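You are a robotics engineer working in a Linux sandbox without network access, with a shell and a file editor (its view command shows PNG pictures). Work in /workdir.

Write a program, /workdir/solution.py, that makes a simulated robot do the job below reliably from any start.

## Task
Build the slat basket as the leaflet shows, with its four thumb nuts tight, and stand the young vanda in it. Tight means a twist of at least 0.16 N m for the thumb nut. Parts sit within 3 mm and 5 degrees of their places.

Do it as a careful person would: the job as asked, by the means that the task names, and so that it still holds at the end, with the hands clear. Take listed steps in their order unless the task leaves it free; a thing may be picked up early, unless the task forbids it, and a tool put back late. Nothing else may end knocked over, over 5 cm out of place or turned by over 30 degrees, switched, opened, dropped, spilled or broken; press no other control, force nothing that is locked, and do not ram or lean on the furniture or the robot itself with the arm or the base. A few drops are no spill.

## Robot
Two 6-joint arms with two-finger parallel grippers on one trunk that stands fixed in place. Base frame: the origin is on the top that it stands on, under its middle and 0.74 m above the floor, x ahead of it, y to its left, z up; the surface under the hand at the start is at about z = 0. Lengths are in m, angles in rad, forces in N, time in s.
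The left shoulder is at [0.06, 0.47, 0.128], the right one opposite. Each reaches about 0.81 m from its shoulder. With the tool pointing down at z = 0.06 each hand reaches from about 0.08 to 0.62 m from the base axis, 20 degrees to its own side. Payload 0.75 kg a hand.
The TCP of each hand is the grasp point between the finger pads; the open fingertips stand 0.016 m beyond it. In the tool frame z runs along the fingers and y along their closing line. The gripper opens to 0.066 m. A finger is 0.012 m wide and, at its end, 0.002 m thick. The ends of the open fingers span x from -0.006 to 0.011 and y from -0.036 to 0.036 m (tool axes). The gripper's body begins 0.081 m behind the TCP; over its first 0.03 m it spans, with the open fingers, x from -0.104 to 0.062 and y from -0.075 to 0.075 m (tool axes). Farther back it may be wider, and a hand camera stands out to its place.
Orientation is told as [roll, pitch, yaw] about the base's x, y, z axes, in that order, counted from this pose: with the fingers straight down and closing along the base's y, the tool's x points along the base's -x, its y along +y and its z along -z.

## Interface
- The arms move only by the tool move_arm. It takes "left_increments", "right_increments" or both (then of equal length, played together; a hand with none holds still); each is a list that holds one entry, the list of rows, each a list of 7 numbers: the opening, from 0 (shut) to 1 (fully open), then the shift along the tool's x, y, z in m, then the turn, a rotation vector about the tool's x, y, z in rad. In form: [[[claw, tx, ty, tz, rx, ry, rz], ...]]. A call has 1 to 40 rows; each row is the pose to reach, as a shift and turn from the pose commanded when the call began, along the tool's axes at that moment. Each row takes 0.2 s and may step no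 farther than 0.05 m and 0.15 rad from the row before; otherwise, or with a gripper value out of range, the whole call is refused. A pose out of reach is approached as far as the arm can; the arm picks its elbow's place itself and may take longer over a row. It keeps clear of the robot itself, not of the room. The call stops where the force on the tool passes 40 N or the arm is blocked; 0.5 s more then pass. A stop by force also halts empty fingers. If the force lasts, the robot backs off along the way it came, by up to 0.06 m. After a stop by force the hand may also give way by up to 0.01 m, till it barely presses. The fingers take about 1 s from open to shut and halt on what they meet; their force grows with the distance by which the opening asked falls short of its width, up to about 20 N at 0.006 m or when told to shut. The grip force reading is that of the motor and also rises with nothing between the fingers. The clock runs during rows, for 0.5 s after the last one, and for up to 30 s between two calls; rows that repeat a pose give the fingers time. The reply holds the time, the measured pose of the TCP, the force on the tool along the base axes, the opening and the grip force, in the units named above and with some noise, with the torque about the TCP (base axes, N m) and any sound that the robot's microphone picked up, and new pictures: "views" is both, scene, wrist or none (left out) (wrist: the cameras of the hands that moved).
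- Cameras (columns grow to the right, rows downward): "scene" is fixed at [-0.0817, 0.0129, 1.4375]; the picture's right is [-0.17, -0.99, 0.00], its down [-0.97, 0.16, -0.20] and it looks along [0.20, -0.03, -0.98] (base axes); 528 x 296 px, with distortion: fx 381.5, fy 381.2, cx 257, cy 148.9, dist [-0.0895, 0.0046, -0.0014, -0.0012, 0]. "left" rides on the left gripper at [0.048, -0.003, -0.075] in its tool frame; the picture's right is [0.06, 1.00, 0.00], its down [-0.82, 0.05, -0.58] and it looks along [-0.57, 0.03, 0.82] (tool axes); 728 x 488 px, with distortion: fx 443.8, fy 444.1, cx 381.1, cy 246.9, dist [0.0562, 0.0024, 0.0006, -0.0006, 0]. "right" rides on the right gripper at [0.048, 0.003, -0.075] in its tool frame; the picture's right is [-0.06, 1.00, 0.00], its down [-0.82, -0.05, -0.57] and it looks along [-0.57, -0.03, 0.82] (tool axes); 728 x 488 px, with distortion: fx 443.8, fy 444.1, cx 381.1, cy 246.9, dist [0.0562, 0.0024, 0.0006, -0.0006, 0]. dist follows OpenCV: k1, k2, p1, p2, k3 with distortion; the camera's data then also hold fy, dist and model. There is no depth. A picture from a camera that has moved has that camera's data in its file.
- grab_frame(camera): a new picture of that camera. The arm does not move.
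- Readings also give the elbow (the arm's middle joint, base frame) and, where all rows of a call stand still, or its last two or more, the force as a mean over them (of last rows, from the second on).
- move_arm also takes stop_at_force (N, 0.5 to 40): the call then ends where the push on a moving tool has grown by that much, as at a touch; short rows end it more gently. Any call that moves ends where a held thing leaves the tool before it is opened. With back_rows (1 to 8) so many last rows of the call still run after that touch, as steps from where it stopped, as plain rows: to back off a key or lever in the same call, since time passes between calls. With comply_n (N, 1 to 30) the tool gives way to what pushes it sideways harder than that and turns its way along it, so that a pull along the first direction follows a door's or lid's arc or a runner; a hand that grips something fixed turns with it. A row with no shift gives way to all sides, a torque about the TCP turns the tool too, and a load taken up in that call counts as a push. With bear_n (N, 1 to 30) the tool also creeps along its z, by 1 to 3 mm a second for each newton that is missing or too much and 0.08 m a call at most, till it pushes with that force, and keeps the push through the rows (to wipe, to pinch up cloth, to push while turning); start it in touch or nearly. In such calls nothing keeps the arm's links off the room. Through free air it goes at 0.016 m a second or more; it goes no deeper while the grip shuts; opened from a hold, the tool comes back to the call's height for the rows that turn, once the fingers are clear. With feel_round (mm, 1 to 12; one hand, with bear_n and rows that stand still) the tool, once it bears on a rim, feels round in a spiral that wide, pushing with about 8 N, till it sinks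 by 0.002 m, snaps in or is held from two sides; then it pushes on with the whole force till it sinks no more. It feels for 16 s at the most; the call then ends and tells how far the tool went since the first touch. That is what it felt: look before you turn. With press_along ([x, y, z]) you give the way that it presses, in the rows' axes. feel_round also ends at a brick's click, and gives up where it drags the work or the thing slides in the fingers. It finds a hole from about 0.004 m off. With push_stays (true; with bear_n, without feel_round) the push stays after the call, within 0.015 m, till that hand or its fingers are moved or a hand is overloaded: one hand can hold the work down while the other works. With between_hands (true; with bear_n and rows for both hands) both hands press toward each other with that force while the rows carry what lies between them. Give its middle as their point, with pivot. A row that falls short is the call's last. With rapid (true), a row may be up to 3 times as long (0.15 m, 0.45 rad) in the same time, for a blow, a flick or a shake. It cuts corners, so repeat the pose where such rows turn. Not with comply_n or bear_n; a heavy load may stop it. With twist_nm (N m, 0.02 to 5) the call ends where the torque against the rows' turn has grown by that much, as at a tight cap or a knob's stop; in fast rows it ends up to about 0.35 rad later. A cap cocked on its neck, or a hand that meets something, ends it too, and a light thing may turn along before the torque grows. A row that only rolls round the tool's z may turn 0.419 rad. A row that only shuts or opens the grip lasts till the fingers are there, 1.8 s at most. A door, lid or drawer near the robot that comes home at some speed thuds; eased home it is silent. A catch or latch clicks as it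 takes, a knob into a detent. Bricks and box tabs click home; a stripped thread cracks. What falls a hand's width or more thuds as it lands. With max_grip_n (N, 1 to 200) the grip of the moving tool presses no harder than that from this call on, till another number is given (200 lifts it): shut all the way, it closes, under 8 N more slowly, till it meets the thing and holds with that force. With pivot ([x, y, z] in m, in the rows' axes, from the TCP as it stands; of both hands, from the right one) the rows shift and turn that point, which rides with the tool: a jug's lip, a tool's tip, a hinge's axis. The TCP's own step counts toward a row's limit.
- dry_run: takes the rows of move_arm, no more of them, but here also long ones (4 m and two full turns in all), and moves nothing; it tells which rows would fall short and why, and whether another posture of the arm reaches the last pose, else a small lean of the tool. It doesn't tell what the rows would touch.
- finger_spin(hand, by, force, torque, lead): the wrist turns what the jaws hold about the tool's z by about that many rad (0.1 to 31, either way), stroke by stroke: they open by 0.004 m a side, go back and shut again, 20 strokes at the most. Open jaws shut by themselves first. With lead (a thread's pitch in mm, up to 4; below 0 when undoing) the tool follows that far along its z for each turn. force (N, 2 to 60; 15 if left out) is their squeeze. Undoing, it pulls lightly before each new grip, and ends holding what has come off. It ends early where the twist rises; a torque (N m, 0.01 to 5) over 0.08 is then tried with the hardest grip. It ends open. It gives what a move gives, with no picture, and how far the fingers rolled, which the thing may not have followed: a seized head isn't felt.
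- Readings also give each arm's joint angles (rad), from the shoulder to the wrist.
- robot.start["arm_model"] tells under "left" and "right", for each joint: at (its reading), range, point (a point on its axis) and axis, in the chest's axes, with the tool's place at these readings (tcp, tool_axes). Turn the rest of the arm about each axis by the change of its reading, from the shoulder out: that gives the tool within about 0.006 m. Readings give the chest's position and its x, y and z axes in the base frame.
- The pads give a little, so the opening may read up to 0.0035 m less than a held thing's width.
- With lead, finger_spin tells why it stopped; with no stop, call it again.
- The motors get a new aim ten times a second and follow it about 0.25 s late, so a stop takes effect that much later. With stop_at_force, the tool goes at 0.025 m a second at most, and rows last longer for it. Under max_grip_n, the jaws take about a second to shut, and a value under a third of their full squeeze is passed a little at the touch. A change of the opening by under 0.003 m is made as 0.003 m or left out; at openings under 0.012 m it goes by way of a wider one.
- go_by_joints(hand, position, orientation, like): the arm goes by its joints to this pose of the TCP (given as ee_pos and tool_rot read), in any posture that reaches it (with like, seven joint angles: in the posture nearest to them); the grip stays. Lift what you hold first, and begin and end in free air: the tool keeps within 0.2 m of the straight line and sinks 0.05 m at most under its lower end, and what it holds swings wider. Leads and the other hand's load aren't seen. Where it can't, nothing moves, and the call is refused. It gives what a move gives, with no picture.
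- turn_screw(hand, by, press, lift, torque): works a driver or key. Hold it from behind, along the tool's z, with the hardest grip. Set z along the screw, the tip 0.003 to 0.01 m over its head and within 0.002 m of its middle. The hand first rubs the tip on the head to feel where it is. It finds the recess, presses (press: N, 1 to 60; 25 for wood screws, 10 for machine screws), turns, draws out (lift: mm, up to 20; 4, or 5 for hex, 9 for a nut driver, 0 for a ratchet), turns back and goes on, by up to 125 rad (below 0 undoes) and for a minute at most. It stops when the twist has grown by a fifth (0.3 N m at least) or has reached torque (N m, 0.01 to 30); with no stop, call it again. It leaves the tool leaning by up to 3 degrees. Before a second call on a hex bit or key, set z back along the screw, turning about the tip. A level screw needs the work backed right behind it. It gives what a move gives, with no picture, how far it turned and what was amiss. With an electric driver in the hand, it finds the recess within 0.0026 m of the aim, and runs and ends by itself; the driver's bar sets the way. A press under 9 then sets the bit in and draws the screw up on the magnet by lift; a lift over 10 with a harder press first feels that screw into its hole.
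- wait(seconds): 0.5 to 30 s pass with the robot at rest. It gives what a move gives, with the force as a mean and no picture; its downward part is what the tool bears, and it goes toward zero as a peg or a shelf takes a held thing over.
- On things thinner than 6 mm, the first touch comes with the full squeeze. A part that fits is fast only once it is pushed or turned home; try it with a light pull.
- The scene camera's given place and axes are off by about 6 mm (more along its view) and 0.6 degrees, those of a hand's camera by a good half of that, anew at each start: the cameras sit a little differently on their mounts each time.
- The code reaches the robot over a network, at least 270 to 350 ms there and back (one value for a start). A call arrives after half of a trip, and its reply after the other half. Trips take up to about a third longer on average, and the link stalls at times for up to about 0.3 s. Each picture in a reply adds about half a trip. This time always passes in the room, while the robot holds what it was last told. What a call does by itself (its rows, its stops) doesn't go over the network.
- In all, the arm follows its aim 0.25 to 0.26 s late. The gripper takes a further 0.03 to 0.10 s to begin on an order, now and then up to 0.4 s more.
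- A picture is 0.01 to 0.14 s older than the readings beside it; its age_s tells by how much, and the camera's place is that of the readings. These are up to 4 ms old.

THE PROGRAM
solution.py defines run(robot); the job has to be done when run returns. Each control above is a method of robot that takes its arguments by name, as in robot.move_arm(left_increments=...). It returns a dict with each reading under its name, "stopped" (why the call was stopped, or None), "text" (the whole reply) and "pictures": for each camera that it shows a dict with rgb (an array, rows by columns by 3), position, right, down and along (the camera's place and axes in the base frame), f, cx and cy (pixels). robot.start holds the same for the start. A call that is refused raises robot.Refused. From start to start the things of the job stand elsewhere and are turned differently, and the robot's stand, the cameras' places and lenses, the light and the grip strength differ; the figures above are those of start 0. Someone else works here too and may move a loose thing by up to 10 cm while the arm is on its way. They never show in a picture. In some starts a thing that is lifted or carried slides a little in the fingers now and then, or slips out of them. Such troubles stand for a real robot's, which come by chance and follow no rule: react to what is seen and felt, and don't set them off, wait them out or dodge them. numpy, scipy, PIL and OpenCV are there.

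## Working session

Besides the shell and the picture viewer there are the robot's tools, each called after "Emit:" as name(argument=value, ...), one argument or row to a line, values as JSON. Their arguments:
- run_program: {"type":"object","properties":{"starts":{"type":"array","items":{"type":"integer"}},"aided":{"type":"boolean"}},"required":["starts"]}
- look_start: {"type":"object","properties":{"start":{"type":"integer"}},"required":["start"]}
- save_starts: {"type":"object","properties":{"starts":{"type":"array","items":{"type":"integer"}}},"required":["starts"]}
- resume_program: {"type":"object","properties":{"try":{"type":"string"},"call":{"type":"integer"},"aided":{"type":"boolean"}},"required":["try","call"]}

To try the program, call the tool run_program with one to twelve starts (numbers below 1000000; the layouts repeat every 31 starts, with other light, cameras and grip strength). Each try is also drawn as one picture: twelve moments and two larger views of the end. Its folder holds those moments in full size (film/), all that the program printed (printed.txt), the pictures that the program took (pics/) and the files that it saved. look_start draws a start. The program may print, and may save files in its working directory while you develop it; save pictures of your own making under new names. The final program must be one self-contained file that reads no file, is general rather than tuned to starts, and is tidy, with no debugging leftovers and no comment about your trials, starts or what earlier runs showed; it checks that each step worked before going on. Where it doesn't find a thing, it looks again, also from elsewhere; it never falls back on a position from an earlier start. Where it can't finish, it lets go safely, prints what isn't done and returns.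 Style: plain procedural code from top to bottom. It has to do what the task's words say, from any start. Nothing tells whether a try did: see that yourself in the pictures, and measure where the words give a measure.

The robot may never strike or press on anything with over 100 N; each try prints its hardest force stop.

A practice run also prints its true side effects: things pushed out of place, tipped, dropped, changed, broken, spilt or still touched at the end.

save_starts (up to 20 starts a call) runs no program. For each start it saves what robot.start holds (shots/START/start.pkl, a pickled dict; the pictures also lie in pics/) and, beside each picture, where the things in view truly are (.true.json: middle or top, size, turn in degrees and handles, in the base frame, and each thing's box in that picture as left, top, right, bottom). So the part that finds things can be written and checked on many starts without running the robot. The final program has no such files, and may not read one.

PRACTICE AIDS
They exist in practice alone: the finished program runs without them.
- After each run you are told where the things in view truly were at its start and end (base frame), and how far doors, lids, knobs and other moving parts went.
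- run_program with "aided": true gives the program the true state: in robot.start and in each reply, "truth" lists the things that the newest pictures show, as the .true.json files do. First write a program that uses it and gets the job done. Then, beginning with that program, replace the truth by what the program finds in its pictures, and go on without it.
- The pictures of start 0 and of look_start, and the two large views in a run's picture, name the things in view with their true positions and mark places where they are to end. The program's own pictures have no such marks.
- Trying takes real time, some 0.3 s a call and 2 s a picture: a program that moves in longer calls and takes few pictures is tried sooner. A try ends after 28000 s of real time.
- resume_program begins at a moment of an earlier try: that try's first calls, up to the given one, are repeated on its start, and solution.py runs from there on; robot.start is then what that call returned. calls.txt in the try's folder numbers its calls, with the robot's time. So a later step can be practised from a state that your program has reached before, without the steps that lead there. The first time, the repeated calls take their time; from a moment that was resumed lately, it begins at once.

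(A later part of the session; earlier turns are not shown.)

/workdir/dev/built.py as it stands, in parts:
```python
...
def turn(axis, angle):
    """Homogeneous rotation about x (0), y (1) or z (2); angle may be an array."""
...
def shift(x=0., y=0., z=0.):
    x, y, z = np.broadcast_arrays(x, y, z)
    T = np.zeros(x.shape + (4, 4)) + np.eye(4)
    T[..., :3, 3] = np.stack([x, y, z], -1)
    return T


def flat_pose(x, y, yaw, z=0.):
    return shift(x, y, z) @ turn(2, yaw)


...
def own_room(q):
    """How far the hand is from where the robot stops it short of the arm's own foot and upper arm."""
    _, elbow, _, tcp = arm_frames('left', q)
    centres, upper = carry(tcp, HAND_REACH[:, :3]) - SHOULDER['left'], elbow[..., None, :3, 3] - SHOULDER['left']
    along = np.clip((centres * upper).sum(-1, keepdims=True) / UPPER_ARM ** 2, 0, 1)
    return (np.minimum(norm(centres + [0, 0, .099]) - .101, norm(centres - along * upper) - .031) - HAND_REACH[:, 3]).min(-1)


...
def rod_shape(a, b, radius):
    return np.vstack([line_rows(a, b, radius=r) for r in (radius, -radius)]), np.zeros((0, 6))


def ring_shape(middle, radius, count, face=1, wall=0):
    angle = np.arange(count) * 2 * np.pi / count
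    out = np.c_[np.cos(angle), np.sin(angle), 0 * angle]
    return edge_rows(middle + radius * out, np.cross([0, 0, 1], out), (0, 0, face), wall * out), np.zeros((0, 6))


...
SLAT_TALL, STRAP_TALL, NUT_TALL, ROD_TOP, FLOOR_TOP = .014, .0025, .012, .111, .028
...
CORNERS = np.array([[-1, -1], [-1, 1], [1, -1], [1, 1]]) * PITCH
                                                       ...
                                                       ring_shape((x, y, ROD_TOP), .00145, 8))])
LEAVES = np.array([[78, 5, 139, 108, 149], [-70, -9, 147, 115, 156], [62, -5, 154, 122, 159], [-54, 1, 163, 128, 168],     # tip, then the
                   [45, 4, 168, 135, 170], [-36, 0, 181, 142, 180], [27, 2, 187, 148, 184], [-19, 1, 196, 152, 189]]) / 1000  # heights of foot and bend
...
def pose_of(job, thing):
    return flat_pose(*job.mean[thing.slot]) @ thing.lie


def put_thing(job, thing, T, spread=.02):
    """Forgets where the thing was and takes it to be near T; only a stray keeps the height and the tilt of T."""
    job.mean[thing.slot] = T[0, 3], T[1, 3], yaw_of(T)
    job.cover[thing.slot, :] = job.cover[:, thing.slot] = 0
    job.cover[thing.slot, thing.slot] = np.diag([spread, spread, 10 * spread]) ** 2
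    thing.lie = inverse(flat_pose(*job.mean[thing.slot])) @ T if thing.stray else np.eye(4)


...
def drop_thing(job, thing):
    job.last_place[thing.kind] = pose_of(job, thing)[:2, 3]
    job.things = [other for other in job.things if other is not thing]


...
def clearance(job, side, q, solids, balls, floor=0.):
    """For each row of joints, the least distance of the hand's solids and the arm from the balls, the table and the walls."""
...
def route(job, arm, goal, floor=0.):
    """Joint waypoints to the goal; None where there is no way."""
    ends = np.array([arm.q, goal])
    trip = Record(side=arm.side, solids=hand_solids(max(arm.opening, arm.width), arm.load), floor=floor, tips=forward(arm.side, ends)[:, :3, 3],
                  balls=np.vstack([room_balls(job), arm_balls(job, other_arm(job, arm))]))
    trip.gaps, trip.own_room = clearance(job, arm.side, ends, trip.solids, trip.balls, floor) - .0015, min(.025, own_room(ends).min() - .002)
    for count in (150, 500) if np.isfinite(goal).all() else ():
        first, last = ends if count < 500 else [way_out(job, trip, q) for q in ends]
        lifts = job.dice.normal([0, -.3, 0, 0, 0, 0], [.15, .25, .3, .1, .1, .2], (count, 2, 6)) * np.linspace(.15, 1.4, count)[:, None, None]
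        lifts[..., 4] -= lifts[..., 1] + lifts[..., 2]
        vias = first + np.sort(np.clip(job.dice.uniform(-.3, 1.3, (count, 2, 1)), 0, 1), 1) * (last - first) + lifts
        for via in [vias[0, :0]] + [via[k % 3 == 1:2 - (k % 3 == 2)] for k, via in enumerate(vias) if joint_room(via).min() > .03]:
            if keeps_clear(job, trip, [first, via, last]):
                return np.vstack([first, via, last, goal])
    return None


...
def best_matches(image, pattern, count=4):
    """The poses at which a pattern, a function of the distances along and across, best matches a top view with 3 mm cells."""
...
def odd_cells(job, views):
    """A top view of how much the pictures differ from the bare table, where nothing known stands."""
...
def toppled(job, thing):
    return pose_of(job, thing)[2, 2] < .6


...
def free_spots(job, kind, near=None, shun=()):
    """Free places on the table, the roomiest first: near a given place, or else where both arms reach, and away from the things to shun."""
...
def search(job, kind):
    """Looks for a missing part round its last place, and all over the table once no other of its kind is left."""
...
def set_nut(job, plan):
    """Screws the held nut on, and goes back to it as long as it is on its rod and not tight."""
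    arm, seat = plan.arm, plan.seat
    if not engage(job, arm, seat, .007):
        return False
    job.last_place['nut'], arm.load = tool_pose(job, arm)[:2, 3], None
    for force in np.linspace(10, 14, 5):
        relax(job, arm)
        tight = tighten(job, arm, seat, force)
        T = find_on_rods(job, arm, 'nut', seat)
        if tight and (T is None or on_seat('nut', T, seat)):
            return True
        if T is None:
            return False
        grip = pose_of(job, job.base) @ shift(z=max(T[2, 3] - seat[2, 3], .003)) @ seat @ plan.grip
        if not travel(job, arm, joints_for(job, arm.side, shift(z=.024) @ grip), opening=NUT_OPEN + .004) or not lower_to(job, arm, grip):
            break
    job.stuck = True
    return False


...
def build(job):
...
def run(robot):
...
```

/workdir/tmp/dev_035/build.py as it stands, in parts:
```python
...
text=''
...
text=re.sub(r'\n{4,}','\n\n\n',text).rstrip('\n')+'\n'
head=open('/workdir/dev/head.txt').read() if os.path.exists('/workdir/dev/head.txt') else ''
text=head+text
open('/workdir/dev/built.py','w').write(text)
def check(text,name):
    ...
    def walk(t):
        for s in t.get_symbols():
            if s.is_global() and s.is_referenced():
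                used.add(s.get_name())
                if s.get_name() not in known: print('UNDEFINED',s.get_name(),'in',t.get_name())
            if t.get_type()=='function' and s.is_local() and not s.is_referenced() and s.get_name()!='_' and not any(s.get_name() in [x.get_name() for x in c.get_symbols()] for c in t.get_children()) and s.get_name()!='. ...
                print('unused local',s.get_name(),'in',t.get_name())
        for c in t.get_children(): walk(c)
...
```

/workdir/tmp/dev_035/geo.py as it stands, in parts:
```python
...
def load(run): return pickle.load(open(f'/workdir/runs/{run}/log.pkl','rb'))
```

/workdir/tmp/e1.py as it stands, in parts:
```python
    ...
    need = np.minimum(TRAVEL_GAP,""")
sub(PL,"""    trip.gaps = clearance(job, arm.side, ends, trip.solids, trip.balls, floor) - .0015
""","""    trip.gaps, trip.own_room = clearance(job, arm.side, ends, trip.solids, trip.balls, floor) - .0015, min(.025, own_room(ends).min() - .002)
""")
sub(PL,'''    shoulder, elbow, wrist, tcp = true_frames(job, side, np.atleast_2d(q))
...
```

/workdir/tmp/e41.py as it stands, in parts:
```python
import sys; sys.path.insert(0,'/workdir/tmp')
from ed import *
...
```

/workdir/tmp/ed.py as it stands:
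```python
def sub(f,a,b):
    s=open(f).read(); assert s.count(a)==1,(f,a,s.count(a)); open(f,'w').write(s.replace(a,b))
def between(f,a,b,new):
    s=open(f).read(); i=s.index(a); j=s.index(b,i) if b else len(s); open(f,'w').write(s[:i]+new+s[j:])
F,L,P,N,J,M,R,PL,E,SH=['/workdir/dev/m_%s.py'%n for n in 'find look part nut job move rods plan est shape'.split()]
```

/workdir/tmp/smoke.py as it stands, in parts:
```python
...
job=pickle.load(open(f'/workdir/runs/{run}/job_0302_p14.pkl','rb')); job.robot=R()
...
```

```bash
cd /workdir; cat > dev/wrapl.py <<'E'
"""Wraps over-long lines; the syntax tree stays the same."""
import re,ast
W=140
def scan(line):
    """candidate breaks: (position, depth, column of the opening bracket + 1, rank)"""
    stack,out,quote=[],[],None
    for i,c in enumerate(line):
        if quote:
            quote=None if c==quote else quote; continue
        if c in '\'"': quote=c
        elif c=='#': break
        elif c in '([{': stack.append(i+1)
        elif c in ')]}':
            if stack: stack.pop()
            else: out=[(p,d+1,col,r) for p,d,col,r in out]
        elif c==' ' and i and line[:i].strip():
            rest=line[i+1:]
            rank=0 if re.match(r'for ',rest) else 1 if re.match(r'if |else ',rest) else 1.5 if line[i-1]==',' else 2 if re.match(r'or |and ',rest) else 3 if re.match(r'[&|] ',rest) else 4 if re.match(r'[-+] ',rest) else 6 if re.match(r'[*/@] ',rest) else None
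            if rank==1.5 and re.search(r'\bfor [\w, ()]*$',line[:i]) and not re.search(r'\bin\b',line[:i].rsplit('for ',1)[1]): rank=None
            if rank is not None: out.append((i,len(stack),stack[-1] if stack else None,rank))
    return out
def split(line,cands):
    good=[(d*3+r+abs(p-.6*len(line))/25,p,col) for p,d,col,r in cands if p<=W and col+len(line)-p-1<=W]
    if not good: return None
    s,p,col=min(good); return s,[line[:p],' '*col+line[p+1:]]
def wrap_line(line,inside):
    options=[]
    cands=scan(line); indent=len(line)-len(line.lstrip())
    options.append(split(line,[(p,d,col if col else indent,r) for p,d,col,r in cands if col or inside]))
    m=not inside and (re.match(r'(\s*(?:if|elif|while) )(.*)(:)$',line) or re.match(r'(\s*return )(.*)()$',line) or re.match(r'(\s*[\w.\[\], ]+ [-+]?= )(.*)()$',line))
    if m:
        new=m[1]+'('+m[2]+')'+m[3]; col=len(m[1])+1+4*(m[3]==':' and m[1].strip()=='if')
        o=split(new,[(p,d-1,col,r) for p,d,c,r in scan(new) if d==1 and p>len(m[1])])
        options.append(o and (o[0]+1,o[1]))
    options=[o for o in options if o]
    return min(options)[1] if options else [line]
def wrapped(text):
    out,depth,doc=[],0,False
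    for line in text.split('\n'):
        isdoc=doc or line.lstrip().startswith('"""')
        if line.count('"""')%2: doc=not doc
        out+=wrap_line(line,depth>0) if len(line)>W and not isdoc and '  # ' not in line else [line]
        if not isdoc:
            code=re.sub(r"'[^']*'",'',line).split('#')[0]; depth+=sum(map(code.count,'([{'))-sum(map(code.count,')]}'))
    new='\n'.join(out)
    assert ast.dump(ast.parse(new))==ast.dump(ast.parse(text))
    return new
E
python3 - <<'E'
import sys; sys.path.insert(0,'/workdir/tmp')
from ed import *
sub('/workdir/dev/build.py',"text=head+text\n","from wrapl import wrapped\ntext=wrapped(head+text)\n")
E
cp dev/built.py tmp/unwrapped.py; python3 dev/build.py | grep -v "unused local"; awk 'length($0)>140 {print NR": "$0}' dev/built.py; diff tmp/unwrapped.py dev/built.py | grep '^>' | cut -c3- | head -170
```

```text
unused globals ['layer_seats', 'rod_shape']
twice []
2355 lines
319:                    [45, 4, 168, 135, 170], [-36, 0, 181, 142, 180], [27, 2, 187, 148, 184], [-19, 1, 196, 152, 189]]) / 1000  # heights of foot and bend
916:     """What the colour at these points of a body is like: pale wood or brass, dark wood, or none at all; wood stays short of blue even in glare."""
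1134:     """How green the pictures are on the stem and the leaves' ribs. Lying, the leaves show edge on: then the stem counts most, and that it ends at the roots."""
1298:     """Finds the base where both arms reach, gauges the arms on it and finds the leaflet; till then the hands keep short of the room's back."""
1490:     One on its side is set down on an edge, tipped so far that it falls onto its foot; a nut that is upside down is first stood on its rim."""
1933:     """The short slide of the basket that best lets an upright hand work at each rod that lacks a nut; none if the joints have the room they need."""
2050:     """Trims the wrist and the shoulder till the nut in the latest picture is between the open fingers; gives its place, None if that fails."""
2089:     It ends where the basket is no longer held or the fingers catch on the strap, and leaves them as they are where they have lost the nut."""
HAND_REACH = np.array([[x, side * y, z, r] for x, y, z, r in ((0, .04, -.026, .039), (-.12, .038, -.123, .007), (0, .037, -.083, .065))
                       for side in (-1, 1)])
    return np.stack([x * gain + 2 * p1 * x * y + p2 * (r + 2 * x * x), y * gain + p1 * (r + 2 * y * y) + 2 * p2 * x * y],
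                    -1) * view.focal + view.centre
               + [rod_shape(HOOP[k], HOOP[k + 1], .0018)
                  for k in (0, 2, 4)] + [(np.zeros((0, 13)), np.array([[0, 0, .056, .017, .0018, .003]]))])
NUT = (joined([ring_shape((0, 0, NUT_TALL), .0113, 48), ring_shape((0, 0, NUT_TALL), .0025, 16)])[0],
       np.array([[0, 0, .0058, .0085, .0085, .0058]]))
              + [part for x, y in CORNERS
                 for part in (rod_shape((x, y, .016), (x, y, .095), .00218), rod_shape((x, y, .097), (x, y, .11), .00236),
VANDA = np.vstack([STEM] + [(1 - t) ** 2 * np.array([0, 0, foot])
                            + 2 * t * (1 - t) * np.array([.4 * x, .4 * y, bend]) + t * t * np.array([x, y, z])
                     for part in (ring_shape((0, 0, low), r, 28, -1, 1), rod_shape((0, 0, low), (0, 0, high), r))]
                     + [ring_shape((0, 0, NUT_TALL), .0113, 36, 1, 1)])[0],
BORES = [joined([ring_shape((0, 0, rim), .0113, 32), ring_shape((0, 0, NUT_TALL), bore, 32)])
         for rim, bore in ((NUT_TALL, .0025), (.009, .0037))]
    return np.stack([sum((np.cross(m - T[..., :3, 3], [0, 0, -1]) * T[..., :3, axis]).sum(-1) for m in loads) / len(loads)
                     for T, axis, loads in joints], -1)
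HAND_BODY = [block(-.021, .024, -.078, .078, -.102, -.073), block(.042, .065, -.012, .012, -.095, -.072),
             block(.02, .045, -.008, .008, -.092, -.08),
                            + [chain((0, 0, .128), (side * x, 0, z), .012)
                               for x, z in ((.045, .142), (.05, .168), (.032, .185), (.01, .19)) for side in (-1, 1)]
                     + [np.array([[0, 0, -.2, .232], [0, 0, .04, .066], [0, 0, .12, .06], [-.1, 0, 0, .06]]) + [*at[:2], 0, 0]
                        for at in SHOULDER.values()])
    hand = [chain((0, 0, 0), (0, 0, -.06), .035), chain((0, -.045, -.105), (0, .045, -.105), .04),
            chain((.04, 0, -.095), (-.075, 0, -.125), .04), chain((0, 0, -.14), (0, 0, -.2), .055)]
    return np.vstack([chain(shoulder[:3, 3], elbow[:3, 3], .055),
                      chain(elbow[:3, 3], wrist[:3, 3], .05), moved_balls(np.vstack(hand), tcp)])
                   gap_to_segment(shoulder[:, :3, 3], elbow[:, :3, 3], tall) - .06,
                   gap_to_segment(elbow[:, :3, 3], wrist[:, :3, 3], tall) - .04], 0)
    trip = Record(side=arm.side, solids=hand_solids(max(arm.opening, arm.width), arm.load),
                  floor=floor, tips=forward(arm.side, ends)[:, :3, 3],
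    trip.gaps, trip.own_room = (clearance(job, arm.side, ends, trip.solids, trip.balls, floor) - .0015,
                                min(.025, own_room(ends).min() - .002))
        lifts = job.dice.normal([0, -.3, 0, 0, 0, 0], [.15, .25, .3, .1, .1, .2],
                                (count, 2, 6)) * np.linspace(.15, 1.4, count)[:, None, None]
    rows = [[opening / FULL_OPEN, *map(float, pose_twist(origin @ T))]
            for opening, T in zip(openings, forward(arm.side, np.array(commands)))]
    return cells[on_table(job, cells, .02) & (reach < .66) & (np.abs(inner[:, 1]) < ROOM_HALF_WIDTH - .05)
                 & (inner[:, 0] < .28) & (np.abs(inner[:, :2]).max(1) > .08)]
    rows, columns = np.nonzero((depth == cv2.dilate(depth, np.ones((9, 9), np.uint8)))
                               & (depth > .09) & (np.min(around, 0) - light > .07) & (free > 0))
        if (on_table(job, spine(T, kind), 0.).all() and not inside_basket(job, T)
                and not any(overlap(T, kind, camera @ other.T, thing.kind) for thing, other in sightings)):
            if same or not any(thing.seen > 2 and overlap(pose_of(job, thing), thing.kind, T, kind) and not thing.missed
                               for thing in loose_parts(job)):
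            covered = any(overlap(pose_of(job, thing), thing.kind, pose_of(job, other), other.kind)
                          for other in found if other.kind != 'nut')
    lying = flat_pose(x.flat[crown], y.flat[crown], yaws)[:, None] @ shift(x=np.arange(-.17, -.07, .01),
                                                                           z=.0316) @ turn(1, 1.71) @ turn(2, np.pi / 2)
    return max([fit_vanda(job, views, poses[np.argmax(vanda_score(job, views, poses))], reach) for poses, reach in tries],
               key=lambda fit: fit[1])
    for guess in best_matches(odd_cells(job, views), lambda x,
                              y: 1.3 * ((x < length) & (y < .007)) - .3 * ((x < length + .012) & (y < .024))):
            fit = fit_stray(job, view, kind, (both_ways(guess)[:, None] @ lies).reshape(-1, 4, 4),
                            body_spread(.004, .003, .003, .08, .05, .05), 6)
    found = [(support, T) for support, T in found
             if not any(thing.kind == kind and norm((pose_of(job, thing) - T)[:3, 3]) < .012 for thing in job.things)]
    yaws = (job.dice.uniform(-np.pi, np.pi, count) if bearing is None
            else bearing + np.pi * np.arange(count) + job.dice.uniform(-.3, .3, count))
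    return [kind for kind, count in KIT.items()
            if sum(thing.kind == kind for thing in job.things) + sum(sort == kind for sort, _ in job.placed) < count]
        if len(views) < 3 and look_at(job, arm, points, .28, leans=leans, unlike=poses,
                                      least=.6, floor=floor, haste=.02, bearing=bearing) is not None:
        swayed = [shift(z=.002) @ grips[::2] @ shift(z=FINGERTIP) @ turn(0, sway) @ shift(z=-FINGERTIP)
                  for sway in (-.16, .16) if kind != 'strap']
        cost[able] = np.where(gaps > gap, 4 * np.maximum(.35 - room[able], 0) + 150 * np.maximum(.025 - own_room(q[:, able]).min(0), 0)
                              + 100 * np.maximum(.008 - gaps, 0), np.inf)
        costs = [strain(job, arm, way @ turn(2, np.linspace(-STROKE, STROKE, 7)) @ grips, (0, .026), opening, [job.base]).max()
                 for way in ways]
    costs = np.array([[strain(job, arm, way @ grips, np.linspace(drop, top, 5), opening, gap=.003 * (kind != 'strap')) + 100 * drop
                       for way in ways] for drop in drops])
        for thing in [thing for thing in job.things if thing.kind == kind and thing.tries < 3
                      and not toppled(job, thing) and np.isfinite(seating).any()]:
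            plans.append(Record(cost=cost[end, way, k] + .5 * nearer + .5 * handy + doubt_of(thing),
                                arm=arm, thing=thing, end=turns_of(kind)[end],
        takings += [(taking_costs(job, arm, pose_of(job, thing), kind, loose, [thing]) + more + doubt_of(thing), arm, thing, loose, rest)
                    for arm in job.arms.values()]
    for spot in np.vstack([free_spots(job, kind, near, shun)
                           for near in (None, pose_of(job, takings[0][2])[:2, 3])][::-1 if shun else 1]) if takings else []:
        onward = min([(taking_costs(later, arm, spot, kind, grips) + cost).min() for arm, cost in seatings if np.isfinite(cost).any()],
                     default=np.inf)
            cost = cost[:, None] + np.max([taking_costs(job, arm, spot, kind, T @ loose)
                                           for T in [rest] + [drawn_back(rest)] * bool(rest[1, 2])], 0) + onward
                plans.append(Record(cost=cost.min(), arm=arm, thing=thing, end=turns[end],
                                    grip=loose[k], rest=rest, spot=spot @ turns[way]))
    score = np.minimum(gap, .03) - .3 * np.maximum((reach.max(0) if near is None else reach.min(0)) - .52,
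                                                   0) - .05 * np.hypot(x, y) * (near is not None)
    narrow, wide = [search_fit(view, shape, inverse(camera_of(job, view)) @ flat, body_spread(.003, .003, .002, .01, .01, .01), 8)
                    for shape in BORES]
    starts = pose_of(job, thing) @ shift(z=NUT_TALL / 2) @ turn(1, [0, np.pi] if thing.kind == 'nut' and toppled(job, thing)
                                                                else [0]) @ shift(z=-NUT_TALL / 2)
    if (not np.isfinite(strain(job, arm, T[None], (0, HOVER / 2), arm.opening, [thing], 0.)[0])
            or not lower_to(job, arm, shift(z=-.001 * flat_strap) @ T)):
        if not straight(job, arm, shift(z=lift) @ T, .012 if lift > .01 else .005, free=lift > 0,
                        **{'stop_at_force': 22.} if arm.load and not lift else {}):
            cost = strain(job, arm, spots @ arm.load.rest @ inverse(arm.load.pose), (.003, HOVER),
                          OPENING[arm.load.kind]) + np.linspace(0, 2, len(spots))
        lifts = [(0, 0)] + [(a, b) for a in np.linspace(0, rise, 4) for b in np.linspace(0, rise, 4)
                            if len(poses) > 1 and abs(a - b) < .06 * (kind != 'nut') + .001]
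        if (fit and fit.support > .7 and (kind != 'strap' or looks_like(job, arm.view, fit.T, kind))
                and (len(poses) > 1 or on_seat(kind, inverse(T) @ fit.T, seat))):
    return not play_rows(job, arm, [arm.command + [0, 0, 0, 0, 0, angle] for angle in turned],
                         3 * (6 * [NUT_SHUT] + 6 * [NUT_OPEN]), views='none')
            J = np.array([carry(inverse(forward(arm.side, arm.q)) @ forward(arm.side, arm.q + d), NUT_IN_HAND[None])[0] - NUT_IN_HAND
                          for d in np.eye(6) * 1e-4]) * 1e4
        seat = min(both_ways(plan.seat),
                   key=lambda way: abs(yaw_of(inverse(pose_of(job, job.base) @ way) @ tool_pose(job, arm) @ arm.load.pose)))
    return any(np.isfinite(taking_costs(job, arm, pose_of(job, thing), thing.kind, moving_grips(job, thing)[0], skip, gap)).any()
               for arm in job.arms.values())
            if (not among(other, [thing, job.base]) and not within_reach(job, thing, [thing], .002)
                    and within_reach(job, thing, [thing, other], .002)):
        costs = [taking_costs(later, arm, pose_of(job, thing), thing.kind, grips, loose_parts(job), .006) + extra
                 for arm in job.arms.values()]
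```

```bash
cd /workdir; cat > tmp/e42.py <<'E'
import sys; sys.path.insert(0,'/workdir/tmp')
from ed import *
ED='/workdir/dev/m_edge.py'
sub(ED,"""    return np.stack([x * gain + 2 * p1 * x * y + p2 * (r + 2 * x * x), y * gain + p1 * (r + 2 * y * y) + 2 * p2 * x * y], -1) * view.focal + view.centre
""","""    bent = [x * gain + 2 * p1 * x * y + p2 * (r + 2 * x * x), y * gain + p1 * (r + 2 * y * y) + 2 * p2 * x * y]
    return np.stack(bent, -1) * view.focal + view.centre
""")
sub(SH,"""for k in (0, 2, 4)] + [(np.zeros((0, 13))""","""for k in (0, 2, 4)]
               + [(np.zeros((0, 13))""")
between(SH,"              + [part for x, y in CORNERS for part in","STEM = ","""              + [rod_shape((x, y, low), (x, y, high), r) for x, y in CORNERS for low, high, r in ((.016, .095, .00218), (.097, .11, .00236))]
XX""") if False else None
sub(SH,"""              + [part for x, y in CORNERS for part in (rod_shape((x, y, .016), (x, y, .095), .00218), rod_shape((x, y, .097), (x, y, .11), .00236),
                                                       ring_shape((x, y, ROD_TOP), .00145, 8))])
""","""              + [part for x, y in CORNERS for part in (rod_shape((x, y, .016), (x, y, .095), .00218),
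                                                       rod_shape((x, y, .097), (x, y, .11), .00236),
                                                       ring_shape((x, y, ROD_TOP), .00145, 8))])
# A leaf: its tip, then the heights of its foot and of its bend.
""")
sub(SH,"""[-54, 1, 163, 128, 168],     # tip, then the""","""[-54, 1, 163, 128, 168],""")
sub(SH,"""]]) / 1000  # heights of foot and bend""","""]]) / 1000""")
sub(PL,"""        lifts = job.dice.normal([0, -.3, 0, 0, 0, 0], [.15, .25, .3, .1, .1, .2], (count, 2, 6)) * np.linspace(.15, 1.4, count)[:, None, None]
""","""        lifts = job.dice.normal([0, -.3, 0, 0, 0, 0], [.15, .25, .3, .1, .1, .2], (count, 2, 6))
        lifts *= np.linspace(.15, 1.4, count)[:, None, None]
""")
sub(PL,"""    trip.gaps, trip.own_room = clearance(job, arm.side, ends, trip.solids, trip.balls, floor) - .0015, min(.025, own_room(ends).min() - .002)
""","""    trip.gaps = clearance(job, arm.side, ends, trip.solids, trip.balls, floor) - .0015
    trip.own_room = min(.025, own_room(ends).min() - .002)
""")
sub(F,"""    lying = flat_pose(x.flat[crown], y.flat[crown], yaws)[:, None] @ shift(x=np.arange(-.17, -.07, .01), z=.0316) @ turn(1, 1.71) @ turn(2, np.pi / 2)
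""","""    fallen = shift(x=np.arange(-.17, -.07, .01), z=.0316) @ turn(1, 1.71) @ turn(2, np.pi / 2)
    lying = flat_pose(x.flat[crown], y.flat[crown], yaws)[:, None] @ fallen
""")
sub(F,"""    for guess in best_matches(odd_cells(job, views), lambda x, y: 1.3 * ((x < length) & (y < .007)) - .3 * ((x < length + .012) & (y < .024))):
""","""    odd = odd_cells(job, views)
    for guess in best_matches(odd, lambda x, y: 1.3 * ((x < length) & (y < .007)) - .3 * ((x < length + .012) & (y < .024))):
""")
sub(F,'''"""What the colour at these points of a body is like: pale wood or brass, dark wood, or none at all; wood stays short of blue even in glare."""''',
 '''"""The colour at these points of a body: that of pale wood or brass, of dark wood, or none. Wood is short of blue even in glare."""''')
sub(F,"the leaves' ribs. Lying, the","the leaves' ribs.\n    Lying, the")
sub(L,"and finds the leaflet; till then the hands","and finds the leaflet.\n    Till then the hands")
sub(P,"onto its foot; a nut that is upside down is first","onto its foot;\n    a nut that is upside down is first")
sub(N,"that lacks a nut; none if","that lacks a nut;\n    none if")
sub(N,"is between the open fingers; gives its place, None if that fails.","is between the open fingers.\n    Gives its place, None if that fails.")
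sub(N,"catch on the strap, and leaves them as they are","catch on the strap,\n    and leaves them as they are")
sub(P,"""    for spot in np.vstack([free_spots(job, kind, near, shun) for near in (None, pose_of(job, takings[0][2])[:2, 3])][::-1 if shun else 1]) if takings else []:
""","""    if not takings:
        return None
    spots = [free_spots(job, kind, near, shun) for near in (None, pose_of(job, takings[0][2])[:2, 3])]
    for spot in np.vstack(spots[::-1] if shun else spots):
""")
sub(P,"""    score = np.minimum(gap, .03) - .3 * np.maximum((reach.max(0) if near is None else reach.min(0)) - .52, 0) - .05 * np.hypot(x, y) * (near is not None)
""","""    stretch = np.maximum((reach.max(0) if near is None else reach.min(0)) - .52, 0)
    score = np.minimum(gap, .03) - .3 * stretch - .05 * np.hypot(x, y) * (near is not None)
""")
sub(P,"""    starts = pose_of(job, thing) @ shift(z=NUT_TALL / 2) @ turn(1, [0, np.pi] if thing.kind == 'nut' and toppled(job, thing) else [0]) @ shift(z=-NUT_TALL / 2)
""","""    flips = turn(1, [0, np.pi] if thing.kind == 'nut' and toppled(job, thing) else [0])
    starts = pose_of(job, thing) @ shift(z=NUT_TALL / 2) @ flips @ shift(z=-NUT_TALL / 2)
""")
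sub(P,"""OPENING[arm.load.kind]) + np.linspace(0, 2, len(spots))
""","""OPENING[arm.load.kind])
            cost += np.linspace(0, 2, len(spots))
""")
E
python3 tmp/e42.py; python3 dev/build.py | grep -v "unused local"; awk 'length($0)>140 {print NR": "$0}' dev/built.py; grep -n "#" dev/built.py | grep -v "# -----" ; grep -n "\.name\b\|log(\|picture('" dev/built.py; cat tmp/smoke.py | head -30; tail -75 dev/built.py
```

```text
unused globals ['layer_seats', 'rod_shape']
twice []
2364 lines
137:# A shape is rows of edge samples (point, tangent, the two face normals, a rod's signed radius)
138:# and the boxes (middle, half size) that hide what lies behind them.
300:PITCH = .06            # half the distance between two rods
318:# A leaf: its tip, then the heights of its foot and of its bend.
331:NUT_DISC = .0075       # the height of the middle of a nut's knurled disc
369:# One Gaussian holds, for each arm, six joint offsets, four flex gains and the camera's mount, then x, y and yaw of each thing.
853:TABLE_CORNER, TABLE_CELLS = np.array([-.12, -.68]), (840, 1360)    # a top view with 1 mm cells
1188:HALF_SECTION = {'pale': (.008, .007), 'dark': (.008, .007), 'strap': (.008, .00125), 'nut': (.0105, .006)}    # half width, half height
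1451:STROKE = .83           # how far the hand can roll to either side of a strap without meeting the hoop
2032:TIGHT_TWIST = .19      # the least 0.16 N m and a margin
2033:TWIST_PER_RAD = .35    # how fast the twist grows once the nut bears on the strap
2221:PATIENCE = 6000        # no part is fetched after this many seconds
903:    light = cv2.GaussianBlur(np.log(sample(view.rgb[..., 0].astype(np.float32), pixels) + 12), (0, 0), 1)
1107:        light, seen = np.log(sample(view.lab[..., 0], pixels) + 5), in_sight(view, pixels)
1197:        odd, count = odd + seen * np.clip(norm(np.log((rgb + 12.) / (cv2.medianBlur(rgb, 21) + 12.))) / .2 - .5, 0, 1), count + seen
import sys,pickle; sys.path.insert(0,'/workdir/dev')
import numpy as np, dbg, m_job, m_nut
from m_job import *
run='026_start35'
def gen(a,b):
    with open(f'/workdir/runs/{run}/log.pkl','rb') as f:
        for k in range(b):
            e=pickle.load(f)
            if k>=a: yield e
G=list(gen(303,372))
class Done(Exception): pass
class R:
    Refused=type('Refused',(Exception,),{}); n=0
    def __getattr__(s,name):
        def call(**kw):
            want=kw.get('views','none')!='none'
            while s.n<len(G) and want and not G[s.n][2].get('pictures'): s.n+=1
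            if s.n>=len(G): raise Done
            if not want and G[s.n][2].get('pictures'): return G[s.n-1][2]
            s.last=G[s.n][2]; s.n+=1; return s.last
        return call
job=pickle.load(open(f'/workdir/runs/{run}/job_0302_p14.pkl','rb')); job.robot=R()
for m in list(sys.modules.values()):
    if getattr(m,'__name__','').startswith('m_'): m.picture=lambda *a:None
try: print(set_part(job,*next_step(job)))
except Done: print('done')
            dead_ends += 1
            if dead_ends > 2:
                break
            for thing in things:
                drop_thing(job, thing)
    return None


def clear_corners(job):
    """Moves the parts that the growing basket would shut in to free places."""
    later = Record(**{**vars(job), 'placed': STEPS[:12]})
    for thing in loose_parts(job):
        grips, extra = grips_for(thing.kind, False)
        costs = [taking_costs(later, arm, pose_of(job, thing), thing.kind, grips, loose_parts(job), .006) + extra
                 for arm in job.arms.values()]
        if among(thing, job.things) and not thing.tries and np.min(costs) > 7 and empty_hands(job):
            move_part(job, [thing], last_seat(thing), later)
            later.things = job.things


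def next_step(job):
    """Of the lowest open seats, one that a part can be brought to directly."""
    steps = [(kind, seat) for kind, seat in STEPS if not is_taken(job, seat)]
    level = [step for step in steps if step[1][2, 3] == steps[0][1][2, 3]]
    return next((step for step in level if len(level) > 1 and plan_part(job, *step)), level[0])


def set_part(job, kind, seat):
    if kind == 'vanda':
        for thing in [thing for thing in job.things if thing.kind == kind]:
            T = gauge_vanda(job, pose_of(job, thing))
            drop_thing(job, thing) if T is None else put_thing(job, thing, T)
    for _ in range(7):
        if not empty_hands(job):
            break
        if not job.base_known and not any(check_basket(job, arm) for arm in sorted(job.arms.values(), key=lambda arm: arm.parked)):
            break
        plan = fetch(job, kind, seat)
        if plan and SETTERS[kind](job, plan):
            job.placed.append((kind, seat))
            return True
        if plan is None or job.stuck:
            break
    return False


def build(job):
    while len(job.placed) < len(STEPS):
        if len(job.placed) in (0, 2, 4, 6):
            clear_corners(job)
        if len(job.placed) in (12, 14, 15, 16, 17):
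            slide_basket(job, .2 if len(job.placed) == 12 else .08)
        if not set_part(job, *next_step(job)):
            return


def report(job):
    left = [kind for kind, seat in STEPS if not is_taken(job, seat)]
    if not job.surveyed:
        print('The base of the basket was not found.')
    for kind in dict.fromkeys(left):
        print(f'Not done: {left.count(kind)} of {KIT[kind]} {TASKS[kind]}.')
    if not left:
        print('The basket is built, its nuts are tight and the vanda stands in it.')


def run(robot):
    job = begin(robot)
    if meet_base(job):
        survey(job)
        build(job)
    for arm in job.arms.values():
        put_aside(job, arm)
        park(job, arm)
    report(job)
```

```bash
cd /workdir; python3 - <<'E'
import sys; sys.path.insert(0,'/workdir/tmp')
from ed import *
sub(J,"""            drop_thing(job, thing) if T is None else put_thing(job, thing, T)
""","""            if T is None:
                drop_thing(job, thing)
            else:
                put_thing(job, thing, T)
""")
E
python3 dev/build.py | grep -v "unused local"; cat > tmp/w6.py <<'E'
import ast,collections,sys,pickle,importlib.util
t=ast.parse(open('/workdir/dev/built.py').read())
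names=[n.id for s in t.body if isinstance(s,ast.Assign) for x in s.targets for n in ast.walk(x) if isinstance(n,ast.Name) and isinstance(n.ctx,ast.Store)]+[s.name for s in t.body if isinstance(s,ast.FunctionDef)]
print([n for n,c in collections.Counter(names).items() if c>1])
spec=importlib.util.spec_from_file_location('b','/workdir/dev/built.py'); b=importlib.util.module_from_spec(spec); spec.loader.exec_module(b)
f=open('/workdir/runs/034_start58/log.pkl','rb')
class Done(Exception): pass
class R:
    Refused=type('Refused',(Exception,),{}); n=0; start=pickle.load(f)[2]
    def __getattr__(s,name):
        def call(**kw):
            s.n+=1
            if s.n>int(sys.argv[1]): raise Done
            n,k,r=pickle.load(f)
            if n!=name or k.get('views')!=kw.get('views'): print('differs at',s.n); raise Done
            return r
        return call
try: b.run(R())
except Done: print('replayed')
E
time python3 tmp/w6.py 700
```

```text
unused globals ['layer_seats', 'rod_shape']
twice []
2367 lines
[]
differs at 284
replayed
real	0m23.752s
user	0m24.546s
sys	0m0.274s
```

```bash
cd /workdir; cp dev/built.py solution.py; cp dev/built.py tmp/built_036.py; rm -rf tmp/dev_036; cp -r dev tmp/dev_036
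```

```text
(no output)
```

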